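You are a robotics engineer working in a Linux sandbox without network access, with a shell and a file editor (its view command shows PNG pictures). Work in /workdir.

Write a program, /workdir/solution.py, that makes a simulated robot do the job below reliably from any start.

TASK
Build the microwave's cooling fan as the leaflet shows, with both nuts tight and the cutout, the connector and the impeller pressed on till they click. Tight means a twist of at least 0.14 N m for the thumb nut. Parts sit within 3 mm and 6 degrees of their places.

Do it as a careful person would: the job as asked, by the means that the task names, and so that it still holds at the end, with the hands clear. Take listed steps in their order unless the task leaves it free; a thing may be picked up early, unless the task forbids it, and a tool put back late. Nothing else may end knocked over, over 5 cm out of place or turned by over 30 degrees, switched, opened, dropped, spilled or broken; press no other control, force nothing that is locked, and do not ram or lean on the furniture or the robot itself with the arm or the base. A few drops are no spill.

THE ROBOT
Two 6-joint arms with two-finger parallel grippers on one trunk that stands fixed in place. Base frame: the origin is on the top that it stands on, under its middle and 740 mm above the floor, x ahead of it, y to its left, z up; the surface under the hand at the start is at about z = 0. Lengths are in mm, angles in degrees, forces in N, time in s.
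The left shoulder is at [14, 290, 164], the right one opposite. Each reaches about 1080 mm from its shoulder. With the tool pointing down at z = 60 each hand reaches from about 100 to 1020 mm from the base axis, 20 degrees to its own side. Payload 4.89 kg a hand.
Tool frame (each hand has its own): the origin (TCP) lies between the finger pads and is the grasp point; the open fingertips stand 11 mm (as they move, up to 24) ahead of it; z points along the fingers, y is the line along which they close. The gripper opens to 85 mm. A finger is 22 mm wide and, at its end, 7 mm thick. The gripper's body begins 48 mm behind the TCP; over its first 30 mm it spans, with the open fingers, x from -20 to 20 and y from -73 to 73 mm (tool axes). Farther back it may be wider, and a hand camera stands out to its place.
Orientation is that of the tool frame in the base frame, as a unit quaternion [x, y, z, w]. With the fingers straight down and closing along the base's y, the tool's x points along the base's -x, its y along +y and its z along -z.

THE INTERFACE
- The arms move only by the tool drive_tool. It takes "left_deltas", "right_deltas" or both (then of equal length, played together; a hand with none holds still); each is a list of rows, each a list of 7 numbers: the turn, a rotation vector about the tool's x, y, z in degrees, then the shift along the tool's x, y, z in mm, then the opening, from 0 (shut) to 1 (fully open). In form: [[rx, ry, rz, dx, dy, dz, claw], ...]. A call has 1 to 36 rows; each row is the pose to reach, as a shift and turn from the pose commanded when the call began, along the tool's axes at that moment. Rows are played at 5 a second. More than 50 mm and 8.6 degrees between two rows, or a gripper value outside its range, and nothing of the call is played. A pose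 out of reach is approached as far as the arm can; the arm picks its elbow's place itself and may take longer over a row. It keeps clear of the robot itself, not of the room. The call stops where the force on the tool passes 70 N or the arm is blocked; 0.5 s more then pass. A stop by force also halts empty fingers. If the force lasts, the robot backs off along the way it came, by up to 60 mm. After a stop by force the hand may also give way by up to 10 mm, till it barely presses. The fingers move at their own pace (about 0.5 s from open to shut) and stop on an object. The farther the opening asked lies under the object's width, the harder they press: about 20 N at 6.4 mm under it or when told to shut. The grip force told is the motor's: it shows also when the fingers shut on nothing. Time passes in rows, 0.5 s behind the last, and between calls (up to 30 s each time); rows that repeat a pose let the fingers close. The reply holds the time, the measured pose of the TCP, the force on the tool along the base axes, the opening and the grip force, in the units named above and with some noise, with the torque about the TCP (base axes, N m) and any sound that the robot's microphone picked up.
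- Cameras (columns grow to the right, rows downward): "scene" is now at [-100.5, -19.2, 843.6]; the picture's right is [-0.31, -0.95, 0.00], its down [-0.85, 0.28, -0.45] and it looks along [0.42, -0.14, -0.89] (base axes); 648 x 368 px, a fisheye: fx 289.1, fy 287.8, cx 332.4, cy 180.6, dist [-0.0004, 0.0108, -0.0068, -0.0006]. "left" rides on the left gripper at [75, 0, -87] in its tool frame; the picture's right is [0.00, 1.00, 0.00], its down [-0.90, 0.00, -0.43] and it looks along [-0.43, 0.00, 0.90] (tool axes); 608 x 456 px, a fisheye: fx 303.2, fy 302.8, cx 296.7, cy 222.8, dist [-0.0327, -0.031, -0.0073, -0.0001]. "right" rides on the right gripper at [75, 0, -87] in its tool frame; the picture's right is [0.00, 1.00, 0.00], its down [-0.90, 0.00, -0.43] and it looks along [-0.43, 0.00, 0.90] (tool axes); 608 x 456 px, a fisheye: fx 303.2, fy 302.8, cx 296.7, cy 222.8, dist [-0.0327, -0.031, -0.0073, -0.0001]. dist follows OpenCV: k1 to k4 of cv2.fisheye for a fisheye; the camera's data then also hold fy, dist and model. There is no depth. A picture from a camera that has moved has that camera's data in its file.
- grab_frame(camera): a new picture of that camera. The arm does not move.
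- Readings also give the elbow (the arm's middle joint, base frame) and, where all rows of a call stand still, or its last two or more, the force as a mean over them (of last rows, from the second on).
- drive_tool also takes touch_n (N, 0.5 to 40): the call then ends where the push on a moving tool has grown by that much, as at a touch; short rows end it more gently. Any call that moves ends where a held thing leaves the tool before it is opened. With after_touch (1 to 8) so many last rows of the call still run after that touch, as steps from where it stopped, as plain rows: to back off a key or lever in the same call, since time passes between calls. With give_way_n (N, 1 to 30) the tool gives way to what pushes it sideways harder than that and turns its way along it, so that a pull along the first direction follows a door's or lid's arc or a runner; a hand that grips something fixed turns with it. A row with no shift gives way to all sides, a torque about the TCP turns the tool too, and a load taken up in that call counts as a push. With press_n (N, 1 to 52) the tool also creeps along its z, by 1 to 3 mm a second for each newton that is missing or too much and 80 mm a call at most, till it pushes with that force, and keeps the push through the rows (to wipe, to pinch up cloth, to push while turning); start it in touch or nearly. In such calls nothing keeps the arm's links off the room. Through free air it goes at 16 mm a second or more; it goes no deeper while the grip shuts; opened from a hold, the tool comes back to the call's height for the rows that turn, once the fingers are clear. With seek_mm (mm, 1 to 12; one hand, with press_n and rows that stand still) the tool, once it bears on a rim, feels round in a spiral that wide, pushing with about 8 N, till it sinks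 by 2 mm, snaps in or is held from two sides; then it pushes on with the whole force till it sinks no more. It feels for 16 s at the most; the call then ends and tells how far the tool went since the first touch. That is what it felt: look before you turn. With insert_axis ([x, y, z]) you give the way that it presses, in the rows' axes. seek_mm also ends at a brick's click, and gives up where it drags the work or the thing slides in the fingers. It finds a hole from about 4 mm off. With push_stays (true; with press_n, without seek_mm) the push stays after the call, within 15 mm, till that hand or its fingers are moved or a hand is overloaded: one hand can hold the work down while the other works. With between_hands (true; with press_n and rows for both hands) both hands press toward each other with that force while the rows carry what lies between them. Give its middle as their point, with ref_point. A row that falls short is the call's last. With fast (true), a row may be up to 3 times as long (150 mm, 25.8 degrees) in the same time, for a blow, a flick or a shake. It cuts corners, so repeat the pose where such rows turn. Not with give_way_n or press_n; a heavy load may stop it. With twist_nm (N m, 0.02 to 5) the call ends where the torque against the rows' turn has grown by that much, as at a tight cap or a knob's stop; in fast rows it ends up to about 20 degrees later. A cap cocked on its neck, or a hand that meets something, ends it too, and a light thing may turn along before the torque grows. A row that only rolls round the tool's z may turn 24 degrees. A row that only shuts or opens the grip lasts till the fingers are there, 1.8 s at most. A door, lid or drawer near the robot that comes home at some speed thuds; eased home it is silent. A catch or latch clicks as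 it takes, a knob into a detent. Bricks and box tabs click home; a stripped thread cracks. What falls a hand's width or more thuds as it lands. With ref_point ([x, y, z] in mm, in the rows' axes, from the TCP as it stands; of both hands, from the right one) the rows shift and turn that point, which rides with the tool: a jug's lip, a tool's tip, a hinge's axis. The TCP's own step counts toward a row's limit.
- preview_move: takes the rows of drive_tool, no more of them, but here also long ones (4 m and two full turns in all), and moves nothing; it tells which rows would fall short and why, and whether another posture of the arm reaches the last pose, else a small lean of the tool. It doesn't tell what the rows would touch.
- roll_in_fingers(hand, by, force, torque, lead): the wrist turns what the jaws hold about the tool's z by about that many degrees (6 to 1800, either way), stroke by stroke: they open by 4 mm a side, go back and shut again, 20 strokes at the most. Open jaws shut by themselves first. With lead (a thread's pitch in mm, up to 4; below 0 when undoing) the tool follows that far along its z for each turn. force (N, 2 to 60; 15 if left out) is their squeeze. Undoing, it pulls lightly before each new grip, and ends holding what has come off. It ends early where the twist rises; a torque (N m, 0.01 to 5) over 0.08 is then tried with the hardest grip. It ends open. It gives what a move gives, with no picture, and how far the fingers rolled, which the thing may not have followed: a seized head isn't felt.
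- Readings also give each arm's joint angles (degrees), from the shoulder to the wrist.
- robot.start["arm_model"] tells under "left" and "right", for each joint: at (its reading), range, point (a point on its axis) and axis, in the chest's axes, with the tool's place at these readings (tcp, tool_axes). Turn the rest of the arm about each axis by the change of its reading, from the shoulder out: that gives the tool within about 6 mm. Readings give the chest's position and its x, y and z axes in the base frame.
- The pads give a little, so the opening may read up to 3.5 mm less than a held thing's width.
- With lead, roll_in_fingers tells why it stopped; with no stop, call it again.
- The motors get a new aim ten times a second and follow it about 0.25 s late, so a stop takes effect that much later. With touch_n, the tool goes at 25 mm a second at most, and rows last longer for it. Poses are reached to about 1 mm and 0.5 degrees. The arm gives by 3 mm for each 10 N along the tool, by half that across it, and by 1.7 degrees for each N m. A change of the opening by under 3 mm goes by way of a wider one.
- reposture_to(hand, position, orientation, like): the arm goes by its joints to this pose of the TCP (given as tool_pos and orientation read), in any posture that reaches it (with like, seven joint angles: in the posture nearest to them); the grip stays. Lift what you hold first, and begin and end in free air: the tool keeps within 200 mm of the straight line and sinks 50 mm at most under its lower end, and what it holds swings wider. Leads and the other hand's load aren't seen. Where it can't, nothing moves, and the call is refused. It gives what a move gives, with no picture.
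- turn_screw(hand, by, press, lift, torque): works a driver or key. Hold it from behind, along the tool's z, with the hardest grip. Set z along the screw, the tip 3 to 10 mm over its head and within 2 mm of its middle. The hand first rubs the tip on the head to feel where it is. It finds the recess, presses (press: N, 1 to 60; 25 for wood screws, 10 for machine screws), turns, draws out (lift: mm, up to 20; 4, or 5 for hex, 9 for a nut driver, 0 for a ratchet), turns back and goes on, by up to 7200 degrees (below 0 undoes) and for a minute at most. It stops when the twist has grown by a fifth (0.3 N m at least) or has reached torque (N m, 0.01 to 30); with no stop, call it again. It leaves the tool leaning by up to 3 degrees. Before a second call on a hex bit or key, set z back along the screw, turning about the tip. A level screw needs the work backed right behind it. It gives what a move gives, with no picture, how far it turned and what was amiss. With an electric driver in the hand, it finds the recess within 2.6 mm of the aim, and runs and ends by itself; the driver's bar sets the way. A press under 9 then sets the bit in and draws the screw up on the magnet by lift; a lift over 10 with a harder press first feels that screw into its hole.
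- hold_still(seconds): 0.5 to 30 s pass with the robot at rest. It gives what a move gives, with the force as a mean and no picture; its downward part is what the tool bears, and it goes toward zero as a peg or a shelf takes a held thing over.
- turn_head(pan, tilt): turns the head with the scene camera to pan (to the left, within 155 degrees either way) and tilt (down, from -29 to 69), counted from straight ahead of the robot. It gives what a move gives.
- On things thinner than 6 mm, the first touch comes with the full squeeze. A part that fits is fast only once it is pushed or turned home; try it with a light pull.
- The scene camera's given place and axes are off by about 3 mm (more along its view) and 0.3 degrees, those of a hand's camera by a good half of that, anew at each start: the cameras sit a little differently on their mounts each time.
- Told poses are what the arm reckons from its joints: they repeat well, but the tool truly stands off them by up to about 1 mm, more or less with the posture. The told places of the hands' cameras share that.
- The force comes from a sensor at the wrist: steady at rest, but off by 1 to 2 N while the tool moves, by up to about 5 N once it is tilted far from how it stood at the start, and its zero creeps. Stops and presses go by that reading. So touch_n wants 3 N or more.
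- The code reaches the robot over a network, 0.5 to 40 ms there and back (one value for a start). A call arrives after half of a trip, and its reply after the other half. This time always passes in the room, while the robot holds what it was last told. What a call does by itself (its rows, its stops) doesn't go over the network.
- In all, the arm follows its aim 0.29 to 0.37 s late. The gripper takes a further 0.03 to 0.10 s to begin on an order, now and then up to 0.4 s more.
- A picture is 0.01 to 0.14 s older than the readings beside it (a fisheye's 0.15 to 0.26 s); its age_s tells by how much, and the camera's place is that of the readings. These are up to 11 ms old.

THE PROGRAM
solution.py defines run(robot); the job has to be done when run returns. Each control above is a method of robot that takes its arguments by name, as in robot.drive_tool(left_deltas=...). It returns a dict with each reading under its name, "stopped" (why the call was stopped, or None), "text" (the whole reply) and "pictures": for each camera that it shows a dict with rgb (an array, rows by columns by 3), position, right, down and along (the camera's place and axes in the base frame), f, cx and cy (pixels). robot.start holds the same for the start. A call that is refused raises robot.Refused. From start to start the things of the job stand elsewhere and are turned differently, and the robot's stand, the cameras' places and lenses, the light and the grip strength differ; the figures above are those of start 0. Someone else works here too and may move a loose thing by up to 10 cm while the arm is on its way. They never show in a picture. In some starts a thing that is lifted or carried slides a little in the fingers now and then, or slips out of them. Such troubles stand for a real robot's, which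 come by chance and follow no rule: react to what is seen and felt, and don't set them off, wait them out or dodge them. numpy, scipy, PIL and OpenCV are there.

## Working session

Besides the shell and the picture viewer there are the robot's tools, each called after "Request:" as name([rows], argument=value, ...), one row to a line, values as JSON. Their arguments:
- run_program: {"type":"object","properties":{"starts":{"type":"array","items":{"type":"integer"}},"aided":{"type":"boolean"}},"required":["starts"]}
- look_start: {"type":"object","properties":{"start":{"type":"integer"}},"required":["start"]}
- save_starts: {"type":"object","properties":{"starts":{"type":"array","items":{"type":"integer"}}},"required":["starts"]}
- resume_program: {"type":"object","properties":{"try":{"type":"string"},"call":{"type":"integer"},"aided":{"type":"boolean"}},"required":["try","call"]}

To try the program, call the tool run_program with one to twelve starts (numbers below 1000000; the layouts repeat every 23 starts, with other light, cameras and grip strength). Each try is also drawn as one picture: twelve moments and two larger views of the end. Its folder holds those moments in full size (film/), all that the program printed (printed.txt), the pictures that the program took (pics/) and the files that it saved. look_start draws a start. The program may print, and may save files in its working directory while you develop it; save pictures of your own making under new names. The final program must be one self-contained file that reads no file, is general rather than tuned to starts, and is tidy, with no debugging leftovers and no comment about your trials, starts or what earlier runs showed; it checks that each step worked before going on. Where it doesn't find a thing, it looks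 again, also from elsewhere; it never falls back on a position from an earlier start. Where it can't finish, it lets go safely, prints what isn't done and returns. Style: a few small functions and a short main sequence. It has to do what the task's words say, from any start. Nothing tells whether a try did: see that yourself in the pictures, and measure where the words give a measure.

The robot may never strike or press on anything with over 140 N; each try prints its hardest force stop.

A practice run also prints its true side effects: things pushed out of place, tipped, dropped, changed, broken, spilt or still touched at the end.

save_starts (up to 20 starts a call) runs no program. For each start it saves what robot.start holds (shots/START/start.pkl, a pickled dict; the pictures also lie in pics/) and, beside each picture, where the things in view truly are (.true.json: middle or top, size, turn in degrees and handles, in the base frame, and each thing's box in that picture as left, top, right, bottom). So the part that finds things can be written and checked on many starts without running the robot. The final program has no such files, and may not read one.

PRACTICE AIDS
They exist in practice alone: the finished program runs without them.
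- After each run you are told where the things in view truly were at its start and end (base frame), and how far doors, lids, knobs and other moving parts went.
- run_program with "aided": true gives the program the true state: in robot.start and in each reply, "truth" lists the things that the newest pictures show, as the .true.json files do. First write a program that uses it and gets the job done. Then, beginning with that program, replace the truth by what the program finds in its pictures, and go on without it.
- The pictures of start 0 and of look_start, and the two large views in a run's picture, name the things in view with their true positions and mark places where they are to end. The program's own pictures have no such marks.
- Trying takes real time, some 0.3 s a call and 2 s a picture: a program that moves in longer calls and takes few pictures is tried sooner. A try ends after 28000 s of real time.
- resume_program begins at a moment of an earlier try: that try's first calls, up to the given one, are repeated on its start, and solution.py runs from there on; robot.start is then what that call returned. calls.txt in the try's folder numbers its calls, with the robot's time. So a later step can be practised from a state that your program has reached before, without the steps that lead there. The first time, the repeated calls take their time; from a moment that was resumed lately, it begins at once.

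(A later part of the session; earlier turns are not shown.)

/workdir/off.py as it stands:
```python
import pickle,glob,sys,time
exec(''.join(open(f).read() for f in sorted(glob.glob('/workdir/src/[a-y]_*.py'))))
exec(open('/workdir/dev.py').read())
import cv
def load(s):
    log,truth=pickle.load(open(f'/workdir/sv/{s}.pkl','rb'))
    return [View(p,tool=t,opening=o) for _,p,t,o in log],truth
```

```bash
cd /workdir && cat src/h_work.py; cat dev.py dev2.py dev4.py; cat mk.sh tr.sh
```

```text
# ---------------------------------------------------------------- taking a part


def choose(bench, parts, seats, exact):
    """The best plan for taking one of the parts to one of the seats that an arm can follow, if there is any."""
    relief, refused = bench.relief(), []
    for clutter in (True, False):
        options = [plan for part in parts for room in [bench.relief(part, clutter, seats[0])]
                   for hand in bench.hands for plan in plans(hand, part, seats, room, exact)]
        for plan in sorted(options, key=lambda plan: plan.cost):
            if len(refused) < 20 and not any(alike(plan, other) for other in refused):
                bench.use(plan.hand).aim = plan.opening
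                if feasible(plan, relief):
                    return plan
                refused.append(plan)
    return None


def inspect(bench, plan):
    """Looks at the part twice on the way to it and corrects its pose; returns how that has changed."""
    hand, part, relief = plan.hand, plan.part, bench.relief()
    views = [hand.look_from(T, relief) for T in lookouts(plan, relief)]
    seen = recognise(part.kind, part.T, views, bench.upset)
    if share_met(seen.kind.shape, seen.T, views[1]) < 0.25:
        bench.loose.remove(part)
        raise Lost(part, "is not where it was")
    if seen.kind is not part.kind:
        part.kind, part.T = seen.kind, seen.T
        raise Trouble(f"a {part.kind.name} lies otherwise than it seemed")
    T = min((seen.T @ spin for spin in part.kind.spins), key=lambda new: norm(turn_of(inv(new) @ part.T)))
    change, part.T = T @ inv(part.T), T
    return change


def grab(bench, plan, pick):
    """Goes down over the part, shuts the fingers on it and lifts it a little."""
    hand, part, near = plan.hand, plan.part, pick @ pose((0, 0, -25))
    hand.move(shifted(near, *(max(hand.tool[2, 3] - near[2, 3], 0) * hand.up(near))))
    hand.drive(through([hand.tool, near, pick], 5), touch_n=6)
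    if norm(hand.tool[:3, 3] - pick[:3, 3]) < 2.5:
        hand.grip(0)
        if -min(2.3, plan.width / 2) < hand.opening - plan.width < 2.3:
            hand.load, hand.origin = Part(part.kind, inv(hand.tool) @ pick @ inv(plan.hold), width=plan.width), pick
            bench.loose.remove(part)
            hand.move(shifted(hand.tool, *(15 * hand.up(hand.tool))), step=8)
            return hand.check_load()
        hand.grip(plan.opening)
    hand.move(near, step=8)
    part.failed.append(pick)
    raise Trouble(f"the fingers did not get hold of a {part.kind.name}")


def take(bench, parts, seats, exact):
    """Picks up one of the parts so that it can go on one of the seats; returns the plan, or None if there is none."""
    for _ in range(3):
        plan = choose(bench, parts, seats, exact)
        if plan is None:
            return None
        pick = inspect(bench, plan) @ plan.pick
        if norm(turn_of(inv(plan.pick) @ pick)) < 12 and bench.relief(plan.part, False).room([pick], plan.opening)[0]:
            grab(bench, plan, pick)
            return plan
    raise Trouble(f"no sure grasp was found for a {parts[0].kind.name}")


# ---------------------------------------------------------------- moving a part aside

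def lower(hand, seat, below=3):
    """Lets the load down till it touches; returns how high it then stands over its seat."""
    if hand.move(shifted(seat, z=-below) @ inv(hand.load.T), step=4, touch_n=5):
        hand.press(4)
    hand.check_load()
    return height(hand, seat)


def height(hand, seat):
    return (inv(seat) @ hand.tool @ hand.load.T)[2, 3]


def set_down(bench, hand, seats=()):
    """Sets the load down on one of the seats, on a free spot, or else where it came from.
    A part that had fallen, or that its lead may tip, is then looked at anew."""
    load, relief = hand.load, bench.relief()
    part = Part(load.kind, hand.tool @ load.T)
    groups = seats, bench.free_seats(part), bench.free_seats(part, flip=False)
    places = ([seat @ spin for seat in group for spin in load.kind.spins] for group in groups)
    options = (seat for group in places for *_, seat in rated(hand, group, inv(load.T), load.width + 7, relief)[:6])
    seat = next((T for T in options if hand.can_reach(hand.route(hand.tool, T @ inv(load.T), relief))), hand.origin @ load.T)
    hand.carry(shifted(seat, z=15) @ inv(load.T), relief)
    lower(hand, seat, 10)
    hand.let_go(load.width)
    if load.kind is load.kind.upright and not len(load.kind.stub):
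        bench.loose.append(Part(load.kind, seat, moved=True))
    else:
        bench.find_again(Part(load.kind, seat))


def move_aside(bench, part):
    """Moves the part to a free spot; tells whether that could be done."""
    for flip in [True] + [False] * (part.kind is not part.kind.upright):
        plan = take(bench, [part], bench.free_seats(part, flip), exact=False)
        if plan:
            set_down(bench, plan.hand, [plan.seat])
            return True
    return False


def gap_between(part, cloud):
    return KDTree(cloud[:, :2]).query(part.cloud[:, :2])[0].min()


def make_way(bench, part):
    """Frees a part that cannot go straight to its seat: moves it aside, or else a neighbour."""
    near = [other for other in bench.loose if not other.moved and gap_between(other, part.cloud) < 50]
    if not any(move_aside(bench, other) for other in sorted(near, key=lambda other: norm(other.middle - part.middle))):
        bench.loose.remove(part)
        raise Lost(part, "cannot be reached")


def clear_base(bench):
    """Moves aside whatever lies where the fan is to stand."""
    for part in [part for part in bench.loose if gap_between(part, apply(bench.base, STATOR.cloud)) < 16]:
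        make_way(bench, part)


def search(bench, kind, round_):
    """Looks over the whole table for a missing part; if it stays missing, also under the large ones."""
    bench.take_stock(bench.survey())
    if not bench.parts(kind):
        bench.search_base(kind)
    lids = bench.parts(stator) + bench.parts(impeller)
    if lids and not bench.parts(kind):
        lid = lids[round_ % len(lids)]
        place = lid.middle
        if move_aside(bench, lid):
            bench.search_near(place)


# ---------------------------------------------------------------- fitting a part

NUT_OPEN, NUT_SHUT = 27, 16.5  # the fingers' openings between the strokes and during them
PITCH = 0.8


def fit_load(hand, view, slide):
    """Fits the load to the view as if it had slid down by so much; returns how likely that is, the share met, the pose."""
    load, start = hand.load, shifted(hand.tool @ hand.load.T, z=-slide)
    pivot = inv(load.T) @ pose((0, 0, fingertip(hand.opening) - 4))
    T, share = fit(load.kind.shape, start, [view], (1.5, 1, 0.1, 0.5, 1, 2 * bool(load.kind.period)), pivot=pivot)
    sideways = (inv(start @ pivot) @ T @ pivot)[0, 3]
    return share - 0.04 * sideways ** 2 - 0.12 * bool(slide), share, T


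def sight(bench, hand):
    """Measures the load and the base in one picture."""
    view, load = hand.look(), hand.load
    slides = range(0, 11 if hand.opening > 0.6 * load.width else 37, 2)
    _, share, T = max((fit_load(hand, view, slide) for slide in slides), key=lambda entry: entry[0])
    if share > 0.3:
        load.T = inv(hand.tool) @ T
    covers = [(part.kind.shape, part.T) for part in bench.built + [Part(load.kind, T)] if part.kind.large]
    return fit(BASE, hand.base, [view], (1, 1, 0, 0, 0, 0.3), (3, 2, 1.5), covers)[0]


def insert(bench, hand, step, seat):
    """Carries the load over its seat (given in the base's frame) and lets it down, feeling for the way in."""
    hand.carry(shifted(hand.base @ seat, z=step.entry + 12) @ inv(hand.load.T), bench.relief())
    for _ in range(3):
        goal = sight(bench, hand) @ seat
        above = min(height(hand, goal) - 6, step.entry + 4)
        for _ in range(2):
            hand.move(shifted(goal, z=above) @ inv(hand.load.T), touch_n=8)
        lower(hand, goal)
        for options in ({}, {"seek_mm": 4}):
            if height(hand, goal) > 2.5 and not hand.clicked:
                hand.press(7, **options)
                hand.check_load()
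        if height(hand, goal) < 2.5 or hand.clicked:
            return
        hand.move(shifted(hand.tool, z=12), step=5)
    raise Trouble(f"{step.name} does not go on")


def click(hand):
    """Presses the load on till it clicks."""
    for force in (15, 22, 26):
        if not hand.clicked:
            hand.press(force)
    if not hand.clicked:
        raise Trouble(f"the {hand.load.kind.name} has not clicked")


def roll_to(hand, roll, opening, **options):
    """Rolls the tool about its own axis to this roll of the wrist; tells whether it got there."""
    turn = hand.stance(hand.tool)[3] - roll
    count = int(abs(turn) / 23.5) + 1
    return hand.drive([hand.tool] + [hand.tool @ pose(yaw=turn * k / count) for k in range(count + 1)], opening, **options)


def twist(hand, torque, by):
    """Tightens the nut between the fingers, which begin and end clear of the shaft; tells whether the torque was reached."""
    roll = wrap(yaw_of(hand.base) + 125 - hand.stance(hand.tool)[0] - 40, 180) + 40
    roll_to(hand, roll, NUT_OPEN)
    reply = hand.note(hand.robot.roll_in_fingers(hand=hand.name, by=by, force=30, torque=torque))
    return "torque" in str(reply["stopped"])


def tighten(hand):
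    """Runs the nut down its stud, stroke by stroke, and tightens it."""
    axis, turned = hand.tool @ hand.load.T, 0
    heading, level = hand.stance(hand.tool)[0], hand.tool[2, 3]
    for _ in range(16):
        start = hand.stance(hand.tool)[3]
        free = roll_to(hand, -150, NUT_SHUT, twist_nm=0.07)
        hand.check_load()
        turned += start - hand.stance(hand.tool)[3]
        if not free and turned > 1400 and (twist(hand, 0.17, 70) or twist(hand, 0.17, 70)):
            twist(hand, 0.22, 40)
            return
        roll_to(hand, 150, NUT_OPEN)
        hand.move(pose((*axis[:2, 3], level - min(PITCH * turned / 360, 5)), heading + 150) @ DOWN)
    loose = Part(nut, axis)
    hand.let_go(hand.load.width)
    raise Lost(loose, "does not get tight")


def confirm(bench, hand, part):
    """Tells whether a picture shows the part on its seat; if not, the hand looks from two more sides."""
    covers = [(other.kind.shape, other.T) for other in bench.built if other is not part]
    for roll in (None, 50, -50):
        if roll:
            hand.aim = 85
            T = pose(part.middle + (0, 0, 40), hand.stance(hand.tool)[0] + roll) @ DOWN
            hand.travel(hand.above(T, bench.relief()), bench.relief())
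        if fit(part.kind.shape, part.T, [hand.look()], (1.5, 1.5, 0, 0, 0, 1), (4, 3, 2, 1.5), covers)[1] > 0.46:
            return True
    return False


# ---------------------------------------------------------------- the leaflet's steps

# Each step: its name, the part, its seat in the base's frame, the height over the seat at which the part
# meets its guide, and what makes it fast.
Step = collections.namedtuple("Step", "name kind seat entry fasten", defaults=[None])
STEPS = [Step("the lower bridge", bridge, (0, 0, 20), 63),
         Step("the lower bush", bush, (0, 0, 23), 5),
         Step("the lower left spacer", spacer, (0, 30, 28), 55),
         Step("the lower right spacer", spacer, (0, -30, 28), 55),
         Step("the stator", stator, (0, 0, 40), 43),
         Step("the rotor", rotor, (0, 0, 22), 18),
         Step("the upper left spacer", spacer, (0, 30, 56), 27),
         Step("the upper right spacer", spacer, (0, -30, 56), 27),
         Step("the upper bridge", bridge, (0, 0, 68), 30),
         Step("the upper bush", bush, (0, 0, 71), 27),
         Step("the left thumb nut", nut, (0, 30, 81), 2, tighten),
         Step("the right thumb nut", nut, (0, -30, 81), 2, tighten),
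         Step("the connector", connector, (41, -11.5, 64), 4, click),
         Step("the cutout", cutout, (41, 11.5, 64), 4, click),
         Step("the impeller", impeller, (0, 0, 86), 12, click),
         Step("the shroud", shroud, (0, 0, 20), 100)]


def attempt(bench, step, round_):
    """One go at a step, or at what has to be done first; tells whether the step is now done."""
    clear_base(bench)
    parts = bench.parts(step.kind)
    if not parts:
        return search(bench, step.kind, round_)
    plan = take(bench, parts, [bench.base @ pose(step.seat)], exact=True)
    if plan is None:
        return make_way(bench, parts[round_ % len(parts)])
    hand, seat = plan.hand, inv(bench.base) @ plan.seat
    hand.clicked = False
    insert(bench, hand, step, seat)
    if step.fasten:
        step.fasten(hand)
    hand.let_go(plan.width)
    part = Part(step.kind, shifted(hand.base @ seat, z=-5 * (step.fasten is tighten)))
    bench.built.append(part)
    if not confirm(bench, hand, part):
        bench.built.remove(part)
        if bench.find_again(part):
            raise Trouble(f"{step.name} has come off")
        bench.built.append(part)
    return True


def recover(bench, trouble, anew):
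    """Frees the hands and looks for a part that went astray, or at the whole table anew."""
    print(f"{trouble}; trying again")
    for hand in bench.hands:
        if hand.load:
            set_down(bench, hand)
    if anew:
        bench.take_stock(bench.survey())
    if isinstance(trouble, Lost):
        bench.find_again(trouble.part)


def assemble(bench, step):
    trouble, count = None, 0
    for round_ in range(14):
        try:
            if trouble:
                recover(bench, trouble, anew=count % 4 == 0)
            trouble = None
            if attempt(bench, step, round_):
                return
        except Trouble as new:
            trouble, count = new, count + 1
            bench.upset.add(step.kind)
    raise trouble or Trouble(f"no {step.kind.name} could be taken")


def withdraw(bench):
    """Sets down what is still held and takes the hands clear."""
    for hand in bench.hands:
        with contextlib.suppress(Trouble, hand.robot.Refused):
            if hand.load:
                set_down(bench, hand)
        with contextlib.suppress(Trouble, hand.robot.Refused):
            bench.park(hand)


def run(robot):
    bench, steps = Bench(robot), list(STEPS)
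    try:
        bench.get_ready()
        while steps:
            assemble(bench, steps[0])
            print(f"{steps.pop(0).name} is on")
    except (Trouble, robot.Refused) as trouble:
        print(f"Stopped: {trouble}. Not done: {', '.join(step.name for step in steps)}.")
    withdraw(bench)
import pickle, os, time
np.set_printoptions(precision=2,suppress=True,linewidth=170)
def extra(rep): return ' / '.join(l for l in rep['text'].split('\n') if not l.startswith(('time','left_','right_','chest','head','left joints','right joints')))
def ps(T): return f"{T[:3,3]} yaw {yaw_of(T):.1f} lean {turn_of(pose(yaw=-yaw_of(T))@T@(DOWN if T[2,2]<0 else np.eye(4)))[:2]}"
_k=[0]
def show(tag,shape,T,views,S=300,covers=()):
    ims=[]
    for v in views:
        eye=apply(inv(T),v.camera[:3,3]); P,_=shape.edges(eye); uv=v.pixels(apply(T,P[~shape.hides(P,eye)]))
        lo=uv.min(0); hi=uv.max(0); sz=(hi-lo).max()*1.2+24; lo=(lo+hi)/2-sz/2; k=S/sz
        M=np.array([[k,0,-lo[0]*k],[0,k,-lo[1]*k]])
        im=cv2.warpAffine(v.image.clip(0,255).astype(np.uint8),M,(S,S),flags=cv2.INTER_CUBIC)
        for p,ok in zip(uv,v.sees(uv)): cv2.circle(im,tuple(((p-lo)*k*8).astype(int).tolist()),5,(0,255,255) if ok else (255,0,255),-1,shift=3)
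        im=im[::-1,::-1].copy(); cv2.putText(im,tag,(3,14),0,.45,(255,255,0)); ims.append(im)
    os.makedirs('fits',exist_ok=True); _k[0]+=1
    cv2.imwrite(f'fits/{_k[0]:03d}_{tag.split()[0]}.png',np.hstack(ims)[:,:,::-1])
BYNAME={k.name:k for k in KINDS}
def from_truth(t):
    k=BYNAME[t['name']]; c=np.array(t['centre']); yaw=t['yaw']+90
    T=pose(c,yaw)
    if k is stator: T=T@pose(turn=(0,-t['tilt'],0))
    mid=(k.shape.points.min(0)+k.shape.points.max(0))/2
    if k is connector: mid[0]=0
    return Part(k,T@pose(-mid))
def middle_of(p):
    mid=(p.kind.shape.points.min(0)+p.kind.shape.points.max(0))/2
    if p.kind is connector: mid[0]=0
    return apply(p.T,mid)
# ---- development wrapper
import traceback, re
_log=open('log.txt','w',buffering=1); _R=[None]
def L(*a): print(f'{_R[0].n:4d} {_R[0].t:5.0f}',*a,file=_log)
class TooLong(BaseException): pass
LIMIT=1500
class Spy2:
    def __init__(s,r,n=0): s.r=r; s.start=r.start; s.Refused=r.Refused; s.n=n; s.t=r.start['time']; s.truth=r.start.get('truth',[]); s.last={}; s.seen=[]; s.pv=collections.Counter()
    def __getattr__(s,k):
        def f(**kw):
            if s.t>LIMIT: raise TooLong()
            rep=getattr(s.r,k)(**kw); s.n+=1; s.t=rep.get('time',s.t); s.last=rep
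            if 'truth' in rep and k=='grab_frame': s.truth=rep['truth']; s.seen=s.seen[-9:]+[s.truth]
            e=extra(rep) if k not in('grab_frame','preview_move') else ''
            if k=='preview_move' and 'every row' not in rep['text']:
                m=re.search(r'(left|right) hand would.*?\(row (\d+): ([^;(]*)',rep['text']); s.pv[m.group(1)[0]+':'+m.group(3)[-12:] if m else rep['text'][:80]]+=1
            elif s.pv: L('   PV',dict(s.pv)); s.pv.clear()
            for a,b in (("; the commanded pose now lies on the row's line, as far along as the tool got",''),('the force on the tool changed by as much as was asked','touch'),('; the commanded pose is now the measured one',''),('it sank and bears again, or is held from two sides','sank'),('tool went since the first touch','went')): e=e.replace(a,b)
            e=re.sub(r'stops so far: \d+, the hardest at \d+ N( / )?','',e)
            if e and not (e.endswith('touch') and '/' not in e and kw.get('touch_n')==5): L('   >',e[:300])
            return rep
        return f
def kn(k): return k.name.split()[-1]+('' if k is k.upright else '#%d'%k.upright.falls.index(k) if k in k.upright.falls else '#x')
def tru(part):
    c=[t for t in _R[0].truth if t['name']==part.kind.name]
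    if not c: return ''
    m=middle_of(part); t=min(c,key=lambda t:norm(np.array(t['centre'])-m))
    return f"true-est {(t['centre']-m).round(1)} tilt {t['tilt']}"+(f" dyaw {wrap(t['yaw']+90-yaw_of(part.T),part.kind.period):.0f}" if part.kind.period else '')
def p3(T): return f"{T[:3,3].round(1)} y{yaw_of(T):.0f} t{tilt_of(T@DOWN if T[2,2]<-.3 else T):.1f}"
def wrapf(name,after=None,before=None,owner=None):
    f=getattr(owner,name) if owner else globals()[name]
    def g(*a,**k):
        t0=time.process_time(); b=before(*a,**k) if before else None
        r=f(*a,**k)
        if after: after(r,b,time.process_time()-t0,*a,**k)
        return r
    setattr(owner,name,g) if owner else globals().__setitem__(name,g)
_views=[]
wrapf('look',lambda r,b,dt,h:(_views.append(r),_views.__delitem__(slice(0,-4))),owner=Hand)
_vi=View.__init__
def _vi2(s,picture,mount=np.eye(4),tool=None,opening=0): _vi(s,picture,mount,tool,opening); s.src=(picture,mount,tool,opening)
View.__init__=_vi2
def keep(tag,*o): os.makedirs('kept',exist_ok=True); pickle.dump(o,open(f'kept/{_R[0].n:04d}_{tag}.pkl','wb'))
def pp(parts): return [(p.kind.name,p.T) for p in parts]
wrapf('calibrate',lambda r,b,dt,s,h:(L('cal',h.name,r,'%.2f'%np.mean([share_met(BASE,h.base,v) for v in _views[-4:]]),p3(h.base),h.mount[:3,3].round(1),turn_of(h.mount).round(2)),keep('cal',[v.src for v in _views[-4:]],s.base)),owner=Bench)
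wrapf('survey',lambda r,b,dt,s:keep('survey',[[v.src for v in vs] for vs in r],_R[0].seen),owner=Bench)
def _stock(r,b,dt,s,rounds):
    L('stock %.0fs'%dt,' '.join(f'{p.kind.name.split()[-1]}({p.middle[0]:.0f},{p.middle[1]:.0f},{p.T[2,3]:.0f},t{tilt_of(p.T):.0f}|{p.score:.2f})' for p in s.loose),'MISSING',[k.name for k,n in s.missing().items() if n])
    keep('stock',[[v.src for v in vs] for vs in rounds],[h.mount for h in s.hands],s.base,s.leaflet,pp(s.built))
wrapf('take_stock',_stock,owner=Bench)
def _near(r,b,dt,s,point):
    L('near',np.round(point),[(kn(p.kind),p3(p.T),round(float(p.score),2),tru(p)) for p in s.loose[b:]],'TRUTH',[(t['centre'],t.get('tilt')) for t in _R[0].truth if t['name'] in BYNAME and s.missing()[BYNAME[t['name']]]and norm(np.array(t['centre'])-point)<260])
    keep('near',[v.src for v in _views[-3:]],point,s.base,s.leaflet,pp(s.built),pp(s.loose[:b]),_R[0].truth)
wrapf('search_near',_near,lambda s,p:len(s.loose),owner=Bench)
def _sb(r,b,dt,s,kind):
    L('onbase %.0fs'%dt,kind.name,[(kn(p.kind),p3(p.T),round(float(p.score),2),tru(p)) for p in s.loose[b:]],'TRUTH',[(t['centre'],t.get('tilt')) for t in _R[0].truth if t['name']==kind.name])
    keep('onbase',[v.src for v in _views[-4:]],kind.name,s.base,s.leaflet,pp(s.built),pp(s.loose[:b]),_R[0].truth)
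wrapf('search_base',_sb,lambda s,k:len(s.loose),owner=Bench)
wrapf('choose',lambda r,b,dt,*a:L('plan %.0fs'%dt,*(['none'] if r is None else [kn(r.part.kind),'%.1f'%r.cost,r.hand.name,'w',r.width,r.opening,p3(r.pick),'|',p3(r.seat@r.hold)])))
_insp=inspect
def inspect(bench,plan):
    T0=plan.part.T
    try: return _insp(bench,plan)
    finally:
        p=plan.part; L('seen',kn(p.kind),p3(p.T),'d',(p.T-T0)[:3,3].round(1),'sh %.2f %.2f'%tuple(share_met(p.kind.shape,p.T,v) for v in _views[-2:]),tru(p))
        show('seen',p.kind.shape,p.T,_views[-2:],200); keep('seen',[v.src for v in _views[-2:]],p.kind.name,T0,_R[0].truth)
wrapf('grip',lambda r,b,dt,h,o:L('shut',h.opening,p3(h.tool)) if o==0 else None,owner=Hand)
wrapf('grab',lambda r,b,dt,bench,plan,pick:None)
def _sight(r,b,dt,bench,h):
    p=Part(h.load.kind,h.tool@h.load.T); L('sight','d',(h.load.T-b)[:3,3].round(1),turn_of(h.load.T@inv(b)).round(1),'sh %.2f'%share_met(p.kind.shape,p.T,_views[-1]),'base',(r-h.base)[:2,3].round(1),tru(p))
    show('held',p.kind.shape,p.T,_views[-1:],200); keep('held',_views[-1].src,p.kind.name,b,h.base,pp(bench.built),_R[0].truth)
wrapf('sight',_sight,lambda bench,h:h.load.T)
wrapf('lower',lambda r,b,dt,h,seat,below=3:L('lower',(inv(seat)@h.tool@h.load.T)[:3,3].round(1)))
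wrapf('press',lambda r,b,dt,h,f,**k:L('press',f,h.tool[:3,3]-b,_R[0].last[h.name+'_wrist_force'],_R[0].last.get('heard')),lambda h,f,**k:h.tool[:3,3],owner=Hand)
wrapf('set_down',lambda r,b,dt,bench,h,*a:L('setdown',kn(bench.loose[-1].kind),p3(bench.loose[-1].T)))
def _conf(r,b,dt,bench,h,p):
    T,q=fit(p.kind.shape,p.T,_views[-1:],(1.5,1.5,0,0,0,1),(4,3,2,1.5),[(o.kind.shape,o.T) for o in bench.built[:-1]])
    L('confirm',r,'%.2f'%q,(T-p.T)[:2,3].round(1),tru(p)); show('put',p.kind.shape,p.T,_views[-1:],200); keep('put',_views[-1].src,p.kind.name,p.T,h.base,pp(bench.built[:-1]),_R[0].truth)
wrapf('confirm',_conf)
wrapf('feasible',lambda r,b,dt,p,rel:print(int(r),p.hand.name[0],p.part.kind.name.split()[-1],p.pick[:3,3].round(),p.hand.stance(p.pick).round(),'' if r else re.sub(r'(\d+, )+','',extra(_R[0].last))[24:110],file=_pv))
_pv=open('pv.txt','w',buffering=1); _T0=time.time(); cv2.setNumThreads(1)
def _rec(bench,t,anew): L('TROUBLE',t)
wrapf('recover',None,_rec)
def _asm(bench,step):
    L('=====',step.name)
    pickle.dump((STEPS.index(step),[(h.mount,h.base) for h in bench.hands],bench.base,bench.leaflet,bench.covered,bench.fixed,bench.clutter,pp(bench.loose),pp(bench.built)),open(f'st_{_R[0].n}.pkl','wb'))
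wrapf('assemble',None,_asm)
_run=run
def print(*a,**k):
    import builtins
    if 'file' in k: builtins.print(*a,**k)
    elif not str(a[0]).endswith('is on') and 'trying again' not in str(a[0]): builtins.print(*a,**k); L(*a)
def run(robot):
    global STEPS
    if robot.start['time']>.5:
        d,n=open('/workdir/resume.txt').read().split(); _R[0]=Spy2(robot,int(n))
        k,hs,*st,loose,built=pickle.load(open(f'/workdir/runs/{d}/st_{n}.pkl','rb')); ALL=STEPS
        def ready(b):
            for h,x in zip(b.hands,hs): h.mount,h.base=x
            b.base,b.leaflet,b.covered,b.fixed,b.clutter=st; b.loose,b.built=[[Part(BYNAME[n],T) for n,T in l] for l in (loose,built)]
        Bench.get_ready=ready; _a=assemble
        globals()['assemble']=lambda bench,step:_a(bench,step) if k<=STEPS.index(step)<END else None
    else:
        _R[0]=Spy2(robot); _a=assemble
        globals()['assemble']=lambda bench,step:_a(bench,step) if STEPS.index(step)<END else None
    try: _run(_R[0])
    except TooLong: print('too long')
    except Exception: L(traceback.format_exc()); raise
    L('END')
END=99
# ---- drops parts on purpose
import random
_start=int(re.search(r'start(\d+)',os.getcwd()).group(1)) if 'start' in os.getcwd() else 0
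_inject=eval(open('/workdir/inject.txt').read()).get(_start,{})
_ins=insert
def insert(bench,hand,step,seat):
    f=_inject.pop(STEPS.index(step),None)
    if f is not None:
        relief=bench.relief(); goal=hand.above(shifted(hand.base@seat,z=step.entry+12)@inv(hand.load.T),relief)
        r=hand.route(hand.tool,goal,relief)
        if f>0: hand.drive(r[:max(1,round(f*len(r)))])
        L('INJECT',f,p3(hand.tool@hand.load.T)); hand.grip(min(hand.load.width+8,85)); hand.drive([hand.tool]*2,0); hand.check_load()
    return _ins(bench,hand,step,seat)
#!/bin/bash
cd /workdir; cat src/[a-y]_*.py "$@" > solution.py; python3 -m py_compile solution.py
#!/bin/bash
# tr.sh run starts... : troubles only
r=$1; shift; for s in "$@"; do echo "#### $s"; grep -E "^ *[0-9]+ +[0-9]+ (TROUBLE|INJECT|near|onbase|seat|Stopped|stock.*MISSING \['|Traceback)" runs/${r}_start$s/log.txt | sed -E 's/ +/ /g; s/\[ /[/g; s/true-est/te/; s/bearing |nylon |bronze |thumb |motor |thermal |fan //g; s/stock .*MISSING/stock MISSING/' | cut -c1-150 | head -${N:-16}; done
```

```bash
cd /workdir && N=30 ./tr.sh 030 20 24 27 30 68 | head -120; cat inject.txt
```

```text
#### 20
 478 860 near [400. -320. 9.] [('connector', '[410.5 -343.8 0. ] y1 t0.0', 1.22, 'te [0.5 -0.2 2.4] tilt 17 dyaw -2')] TRUTH []
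 502 933 TROUBLE the connector has not clicked
 518 955 near [440. -260. 9.] [('connector#3', '[452.6 -276.3 -0. ] y70 t0.0', 1.22, 'te [-2.7 -3.1 6.3] tilt 151 dyaw -102')] TRUTH []
 540 1020 TROUBLE no sure grasp was found for a connector
 554 1047 TROUBLE a connector lies otherwise than it seemed
 575 1084 TROUBLE no sure grasp was found for a connector
 637 1213 TROUBLE no sure grasp was found for a connector
 658 1252 TROUBLE no sure grasp was found for a connector
 679 1295 TROUBLE no sure grasp was found for a connector
 693 1323 TROUBLE a connector lies otherwise than it seemed
 740 1426 TROUBLE a connector lies otherwise than it seemed
 747 1438 TROUBLE a connector lies otherwise than it seemed
 755 1450 TROUBLE a connector lies otherwise than it seemed
 770 1474 TROUBLE a connector is not where it was
#### 24
 101 195 INJECT 0.5 [351.5 -72.3 81.9] y84 t0.2
 104 199 TROUBLE a bush has slipped from the fingers
 114 211 near [353. -72. 88.] [('bush#0', '[382.7 160.5 20. ] y131 t0.0', 1.16, 'te [-173.7 127.5 -21. ] tilt 0 dyaw 2')] TRUTH []
 128 239 TROUBLE the fingers did not get hold of a bush
 135 246 TROUBLE a bush is not where it was
 145 261 near [209. 288. 6.] [('bush', '[229.1 383.2 -0. ] y0 t0.0', 1.61, 'te [0.9 -1.2 0.2] tilt 0')] TRUTH []
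 244 396 INJECT 0 [201.4 139.5 18.6] y173 t10.0
 272 447 TROUBLE the stator does not go on
 284 464 TROUBLE a stator is not where it was
 293 477 near [173. 143. 18.] [('stator', '[178. 142.4 2.5] y174 t9.3', 1.44, 'te [0.3 -0.1 2.1] tilt 10 dyaw 0')] TRUTH []
 426 677 INJECT 0.4 [468.8 185.2 53.9] y164 t0.1
 429 681 TROUBLE a bridge has slipped from the fingers
 439 696 near [469. 186. 57.] [('bridge', '[478.9 174.1 -0. ] y158 t0.0', 1.45, 'te [1.1 -0.1 0. ] tilt 0 dyaw 0')] TRUTH []
 487 763 TROUBLE no sure grasp was found for a bush
 504 786 TROUBLE a bush lies otherwise than it seemed
 514 799 TROUBLE the fingers did not get hold of a bush
 521 807 TROUBLE a bush lies otherwise than it seemed
 579 924 TROUBLE a bush is not where it was
 589 937 near [379. 175. 7.] [('bush', '[382.6 177.4 0. ] y0 t0.0', 1.13, 'te [-42.6 -248.4 20.2] tilt 0')] TRUTH []
 600 962 TROUBLE the fingers did not get hold of a bush
 607 970 TROUBLE a bush lies otherwise than it seemed
 629 999 TROUBLE no sure grasp was found for a bush
 693 1116 TROUBLE a bush is not where it was
 703 1130 near [238. -453. 7.] [('bush#0', '[253. -437.7 -0. ] y-3 t0.0', 1.02, 'te [87. 366.7 19. ] tilt 0 dyaw -77')] TRUTH []
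 725 1169 TROUBLE no sure grasp was found for a bush
 725 1169 TROUBLE a bush cannot be reached
 735 1182 near [247. -468. 7.] [('bush#0', '[252. -443.8 -0. ] y-12 t0.0', 1.02, 'te [88. 372.8 19. ] tilt 0 dyaw -68')] TRUTH []
 743 1205 TROUBLE a bush is not where it was
 796 1316 Stopped: the fingers did not get hold of a bush. Not done: the upper bush, the left nut, the right nut, the connector, the cutout, the impel
#### 27
 167 280 INJECT 1 [294.8 -90. 101.5] y75 t0.4
 170 284 TROUBLE a spacer has slipped from the fingers
 180 296 near [295. -90. 107.] [] TRUTH [([295.0, -90.0, 34.0], 0), ([175.0, -23.0, 6.0], 0)]
 192 318 onbase 10s spacer [('spacer#0', '[299.2 -121.3 0. ] y132 t0.0', 1.1, 'te [-4.2 31.3 28. ] tilt 0 dyaw 65')] TRUTH [([295.0, -90.0, 34.0], 0),
 192 318 TROUBLE a spacer cannot be reached
 201 344 near [299. -121. 6.] [] TRUTH [([295.0, -90.0, 34.0], 0), ([175.0, -23.0, 6.0], 0)]
 213 365 onbase 8s spacer [] TRUTH [([295.0, -90.0, 34.0], 0), ([175.0, -23.0, 6.0], 0), ([136.0, 231.0, 6.0], 0)]
 251 430 TROUBLE the lower left spacer does not go on
 295 492 TROUBLE the lower left spacer does not go on
 341 561 stock MISSING ['spacer']
 379 644 TROUBLE the lower left spacer does not go on
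 423 708 TROUBLE the lower left spacer does not go on
 467 770 TROUBLE the lower left spacer does not go on
 511 858 TROUBLE the lower left spacer does not go on
 556 926 stock MISSING ['spacer']
 594 1017 TROUBLE the lower left spacer does not go on
 638 1090 TROUBLE the lower left spacer does not go on
 682 1163 TROUBLE the lower left spacer does not go on
 726 1249 TROUBLE the lower left spacer does not go on
 771 1317 stock MISSING ['spacer']
 809 1398 TROUBLE the lower left spacer does not go on
 853 1474 Stopped: the lower left spacer does not go on. Not done: the lower left spacer, the lower right spacer, the stator, the rotor, the upper lef
#### 30
 148 268 INJECT 0.6 [336.2 65.1 64.5] y-57 t0.4
 151 272 TROUBLE a spacer has slipped from the fingers
 161 286 near [336. 65. 70.] [('spacer', '[335.6 64.4 -0. ] y-0 t0.0', 1.58, 'te [0.4 -0.4 0.2] tilt 0')] TRUTH []
 239 407 INJECT 0.4 [406.2 150.6 43.5] y-39 t0.2
 267 487 TROUBLE the rotor does not go on
 282 512 TROUBLE a rotor is not where it was
 293 532 near [460. 0. 38.] [('rotor', '[433. 14.6 13.5] y-27 t87.4', 1.32, 'te [-0.7 -0.1 -0.3] tilt 90')] TRUTH []
 293 532 TROUBLE a rotor cannot be reached
 304 559 near [467. -3. 15.] [('rotor', '[434.6 16.9 12.5] y-29 t88.9', 1.34, 'te [-1.9 -1.6 1.8] tilt 90')] TRUTH []
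 304 559 TROUBLE a rotor cannot be reached
 342 626 TROUBLE a rotor cannot be reached
 351 668 near [467. -2. 14.] [('rotor', '[434.6 16.6 12.1] y-28 t88.6', 1.33, 'te [-2. -1.5 2. ] tilt 90')] TRUTH []
 351 668 TROUBLE a rotor cannot be reached
 360 689 near [468. -2. 13.] [('rotor', '[434.7 16.7 12.1] y-28 t88.6', 1.34, 'te [-2.2 -1.8 2. ] tilt 90')] TRUTH []
 360 689 TROUBLE a rotor cannot be reached
 369 710 near [468. -1. 13.] [('rotor', '[434.9 16.8 11.9] y-29 t88.4', 1.35, 'te [-2.2 -1.6 2. ] tilt 90')] TRUTH []
 369 710 TROUBLE a rotor cannot be reached
 407 778 TROUBLE a rotor cannot be reached
 416 824 near [466. -3. 16.] [('rotor', '[434.3 16.5 12.9] y-29 t88.4', 1.37, 'te [-1.7 -1.3 1.1] tilt 90')] TRUTH []
 416 824 TROUBLE a rotor cannot be reached
 425 845 near [468. -2. 14.] [('rotor', '[434.8 17. 11.8] y-29 t88.7', 1.35, 'te [-2.2 -1.8 2.3] tilt 90')] TRUTH []
 425 845 TROUBLE a rotor cannot be reached
 434 866 near [468. -1. 13.] [('rotor', '[434.1 16.4 13.4] y-29 t88.5', 1.34, 'te [-1.3 -1.1 0.6] tilt 90')] TRUTH []
 434 866 TROUBLE a rotor cannot be reached
 472 932 TROUBLE a rotor cannot be reached
 481 974 near [467. -2. 15.] [('rotor', '[434.3 16.3 12.4] y-28 t88.4', 1.36, 'te [-1.8 -1.4 1.6] tilt 90')] TRUTH []
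 481 974 Stopped: a rotor cannot be reached. Not done: the rotor, the upper left spacer, the upper right spacer, the upper bridge, the upper bush, the
#### 68
 178 335 INJECT 0.3 [268.5 23.3 53. ] y-54 t7.1
 181 339 TROUBLE a stator has slipped from the fingers
 192 361 near [286. 0. 66.] [('stator', '[257.2 41.5 2.8] y-54 t9.3', 1.54, 'te [-0.3 0.9 1.8] tilt 10 dyaw 0')] TRUTH []
 345 587 INJECT 0.9 [295.4 -90.4 126. ] y59 t0.4
 348 591 TROUBLE a nut has slipped from the fingers
 358 604 near [295. -90. 133.] [] TRUTH [([295.0, -90.0, 88.0], 0)]
 370 652 onbase 21s nut [] TRUTH [([295.0, -90.0, 88.0], 0)]
 408 766 TROUBLE the left nut does not go on
 454 879 TROUBLE the left nut does not go on
 498 981 TROUBLE the left nut does not go on
 543 1049 stock MISSING ['nut']
 582 1178 TROUBLE the left nut does not go on
 627 1287 TROUBLE the left nut does not go on
 671 1387 TROUBLE the left nut does not go on
 715 1487 TROUBLE the left nut does not go on
{24:{1:.5,4:0,8:.4,12:0},27:{2:1,5:0,10:.5,14:0},28:{0:.9,6:.8,13:.5,15:0},30:{3:.6,5:.4,9:.85,11:0},68:{4:.3,10:.9,12:.5,14:.4}}
```

```bash
cd /workdir && cat e12.py v1.py | head -70; cat e9.py | head -40; cat sub.py
```

```text
exec(open('/workdir/e9.py').read().split("if __name__")[0])
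st=pickle.load(open('shots/0/start.pkl','rb'))
class R: start=st
for s in sys.argv[1:]:
    if os.path.exists(f'ds/b{s}.pkl'): x=pickle.load(open(f'ds/b{s}.pkl','rb'))
    else:
        b,tr=one(s); x=(b.base,b.leaflet,b.covered,b.fixed,b.clutter,[(p.kind.name,p.T) for p in b.loose]); pickle.dump(x,open(f'ds/b{s}.pkl','wb'))
    b=Bench(R); b.base,b.leaflet,b.covered,b.fixed,b.clutter=x[:5]; b.loose=[Part(BYNAME[n],T) for n,T in x[5]]; o=f'{s}:'
    Bench.use=lambda s,h:h; feasible=lambda p,r:True
    for step in STEPS:
        parts=[p for p in b.loose if p.kind is step.kind]
        if not parts: continue
        for p in b.loose:
            if step is STEPS[0] and gap_between(p,apply(b.base,STATOR.cloud))<16: o+=f' CLEAR {p.kind.name}'
        p=choose(b,parts,[b.base@pose(step.seat)],True); tag=''
        if not p:
            tag='ASIDE'; p=next(filter(None,(choose(b,[q],b.free_seats(q),False) for q in parts)),None)
        if not p: o+=f' NONE {step.name}{parts[0].middle.round()}'; b.loose.remove(parts[0])
        else:
            b.loose.remove(p.part); tl=lambda T:tilt_of(T@DOWN)
            if tag or p.cost>22 or tl(p.seat@p.hold)>20: o+=f' |{tag} {step.kind.name.split()[-1]}({p.pick[0,3]:.0f},{p.pick[1,3]:.0f}) c{p.cost:.0f} t{tl(p.pick):.0f}/{tl(p.seat@p.hold):.0f}'
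        b.built.append(Part(step.kind,b.base@pose(step.seat)))
    print(o,flush=True)
exec(open('/workdir/off.py').read())
def V(src): return View(*src)
def ld(run,pat): return [pickle.load(open(f,'rb')) for f in sorted(glob.glob(f'/workdir/runs/{run}/kept/{pat}'))]
exec(open('/workdir/v1.py').read())
cv2.setNumThreads(1)
ALL=[]
_c=candidates
def candidates(*a):
    r=_c(*a); ALL.extend(r); return r
def one(s):
    srcs,ms,B,Lf,tr=pickle.load(open(f'ds/{s}.pkl','rb')); t0=time.time(); ALL.clear()
    b=Bench.__new__(Bench); b.base,b.leaflet,b.loose,b.built,b.upset=B,Lf,[],[],set(); b.fixed=[apply(B,FIXTURE.cloud),apply(Lf,LEAFLET.cloud)]
    b.hands=[type('H',(),{'mount':m}) for m in ms]; b.take_stock([[V(x) for x in l] for l in srcs])
    tr=[t for t in tr if t['name'] in BYNAME]; used=set(); o=''; lo=9
    for t in tr:
        c=[p for p in b.loose if p.kind.name==t['name'] and norm(middle_of(p)[:2]-t['centre'][:2])<(16 if p.kind is shroud else 12)]
        if not c: o+=f" MISS {t['name']}{t['centre']}"+''.join(f"[{p.kind.name} {p.score:.2f}]" for p in ALL if norm(middle_of(p)[:2]-t['centre'][:2])<12); continue
        p=c[0]; used.add(id(p)); dy=abs(wrap(yaw_of(p.T)-t['yaw']-90,p.kind.period)) if p.kind.period and t['tilt']<45 and p.kind is not impeller else 0
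        e=(p.score,norm(middle_of(p)-t['centre']),dy,tilt_of(p.T),t['tilt']); lo=min(lo,p.score)
        if e[1]>(15 if p.kind is shroud else 5) or dy>6 or abs(e[3]-e[4])>3 or p.score<1.15: o+=f" off {t['name']}{np.array(e)}"
    o+=''.join(f" FALSE {p.kind.name}{p.T[:2,3]}{p.score:.2f}" for p in b.loose if id(p) not in used)
    fr=sorted([p for p in ALL if all(norm(middle_of(p)[:2]-t['centre'][:2])>16 for t in tr if t['name']==p.kind.name)],key=lambda p:-p.score)[:2]
    import resource
    print(s,len(tr),o,'| low %.2f rej'%lo,[(p.kind.name.split()[-1],p.middle[:2].round().tolist(),round(float(p.score),2)) for p in fr],'%.0fs'%(time.time()-t0),resource.getrusage(0).ru_maxrss//1000,'MB',flush=True)
    return b,tr
if __name__=='__main__' and sys.argv[1:]:
    for s in sys.argv[1:]: one(s)
def sub(f,*pairs):
    f='/workdir/'+f; s=open(f).read()
    for a,b in zip(pairs[::2],pairs[1::2]):
        assert a in s,(f,a); s=s.replace(a,b)
    open(f,'w').write(s)
def cut(f,a,b,new):
    f='/workdir/'+f; s=open(f).read(); i=s.index(a); j=s.index(b,i) if b else len(s); open(f,'w').write(s[:i]+new+s[j:])
```

```bash
cd /workdir && grep -n "=====\|plan\|seen\|TROUBLE" runs/030_start20/log.txt | sed -n '/the connector/,$p' | cut -c1-190 | head -14; ls runs/030_start20/st_* | tail -3
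```

```text
110: 448   822 ===== the connector
111: 448   822 plan 0s none
113: 451   822 plan 0s connector 22.7 right w 13 33 [ 260.6 -370.    33.6] y-44 t30.0 | [ 403.7 -321.3   33.6] y-35 t30.0
114: 458   832 seen connector [ 257.1 -365.2    0. ] y-64 t0.0 d [ 0.8  0.6 -0. ] sh 0.74 0.68 true-est [-1.1 -0.8  0.4] tilt 0 dyaw -1
119: 479   860 plan 0s connector 4.4 right w 13 26 [ 410.5 -343.8   31.3] y1 t0.0 | [ 335.6 -131.    95.3] y-0 t0.0
120: 486   898 seen connector [ 412.4 -343.6    0. ] y0 t0.0 d [ 2.   0.2 -0. ] sh 0.24 0.52 true-est [-1.4 -0.4  2.4] tilt 17 dyaw -1
130: 502   933 TROUBLE the motor connector has not clicked
134: 518   955 plan 0s none
135: 519   955 plan 0s connector#3 25.8 right w 17.5 30.5 [ 457.  -263.9   27.9] y70 t45.0 | [ 440.  -381.2   30.7] y90 t45.0
136: 526   994 seen connector#3 [ 449.4 -276.3    0. ] y144 t0.0 d [-3.1  0.   0. ] sh 0.34 0.43 true-est [ 1.  -3.   6.3] tilt 151 dyaw -176
137: 527   994 plan 0s connector#3 24.0 right w 17.5 30.5 [ 443.7 -272.2   29.5] y-36 t30.0 | [ 451.4 -379.7   24.6] y-60 t60.0
138: 533  1006 seen connector#3 [ 451.3 -271.4    0. ] y-17 t0.0 d [1.9 4.9 0. ] sh 0.35 0.34 true-est [-1.7 -7.5  6.3] tilt 151 dyaw -15
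139: 534  1006 plan 0s connector#3 25.5 right w 17.5 30.5 [ 468.9 -276.9   24.6] y-17 t60.0 | [ 424.5 -351.    36. ] y-30 t30.0
140: 540  1020 seen connector#3 [ 444.3 -272.3    0. ] y132 t0.0 d [-7.  -0.9  0. ] sh 0.58 0.26 true-est [ 6.  -7.   6.3] tilt 151 dyaw -164
runs/030_start20/st_448.pkl
runs/030_start20/st_64.pkl
runs/030_start20/st_88.pkl
```

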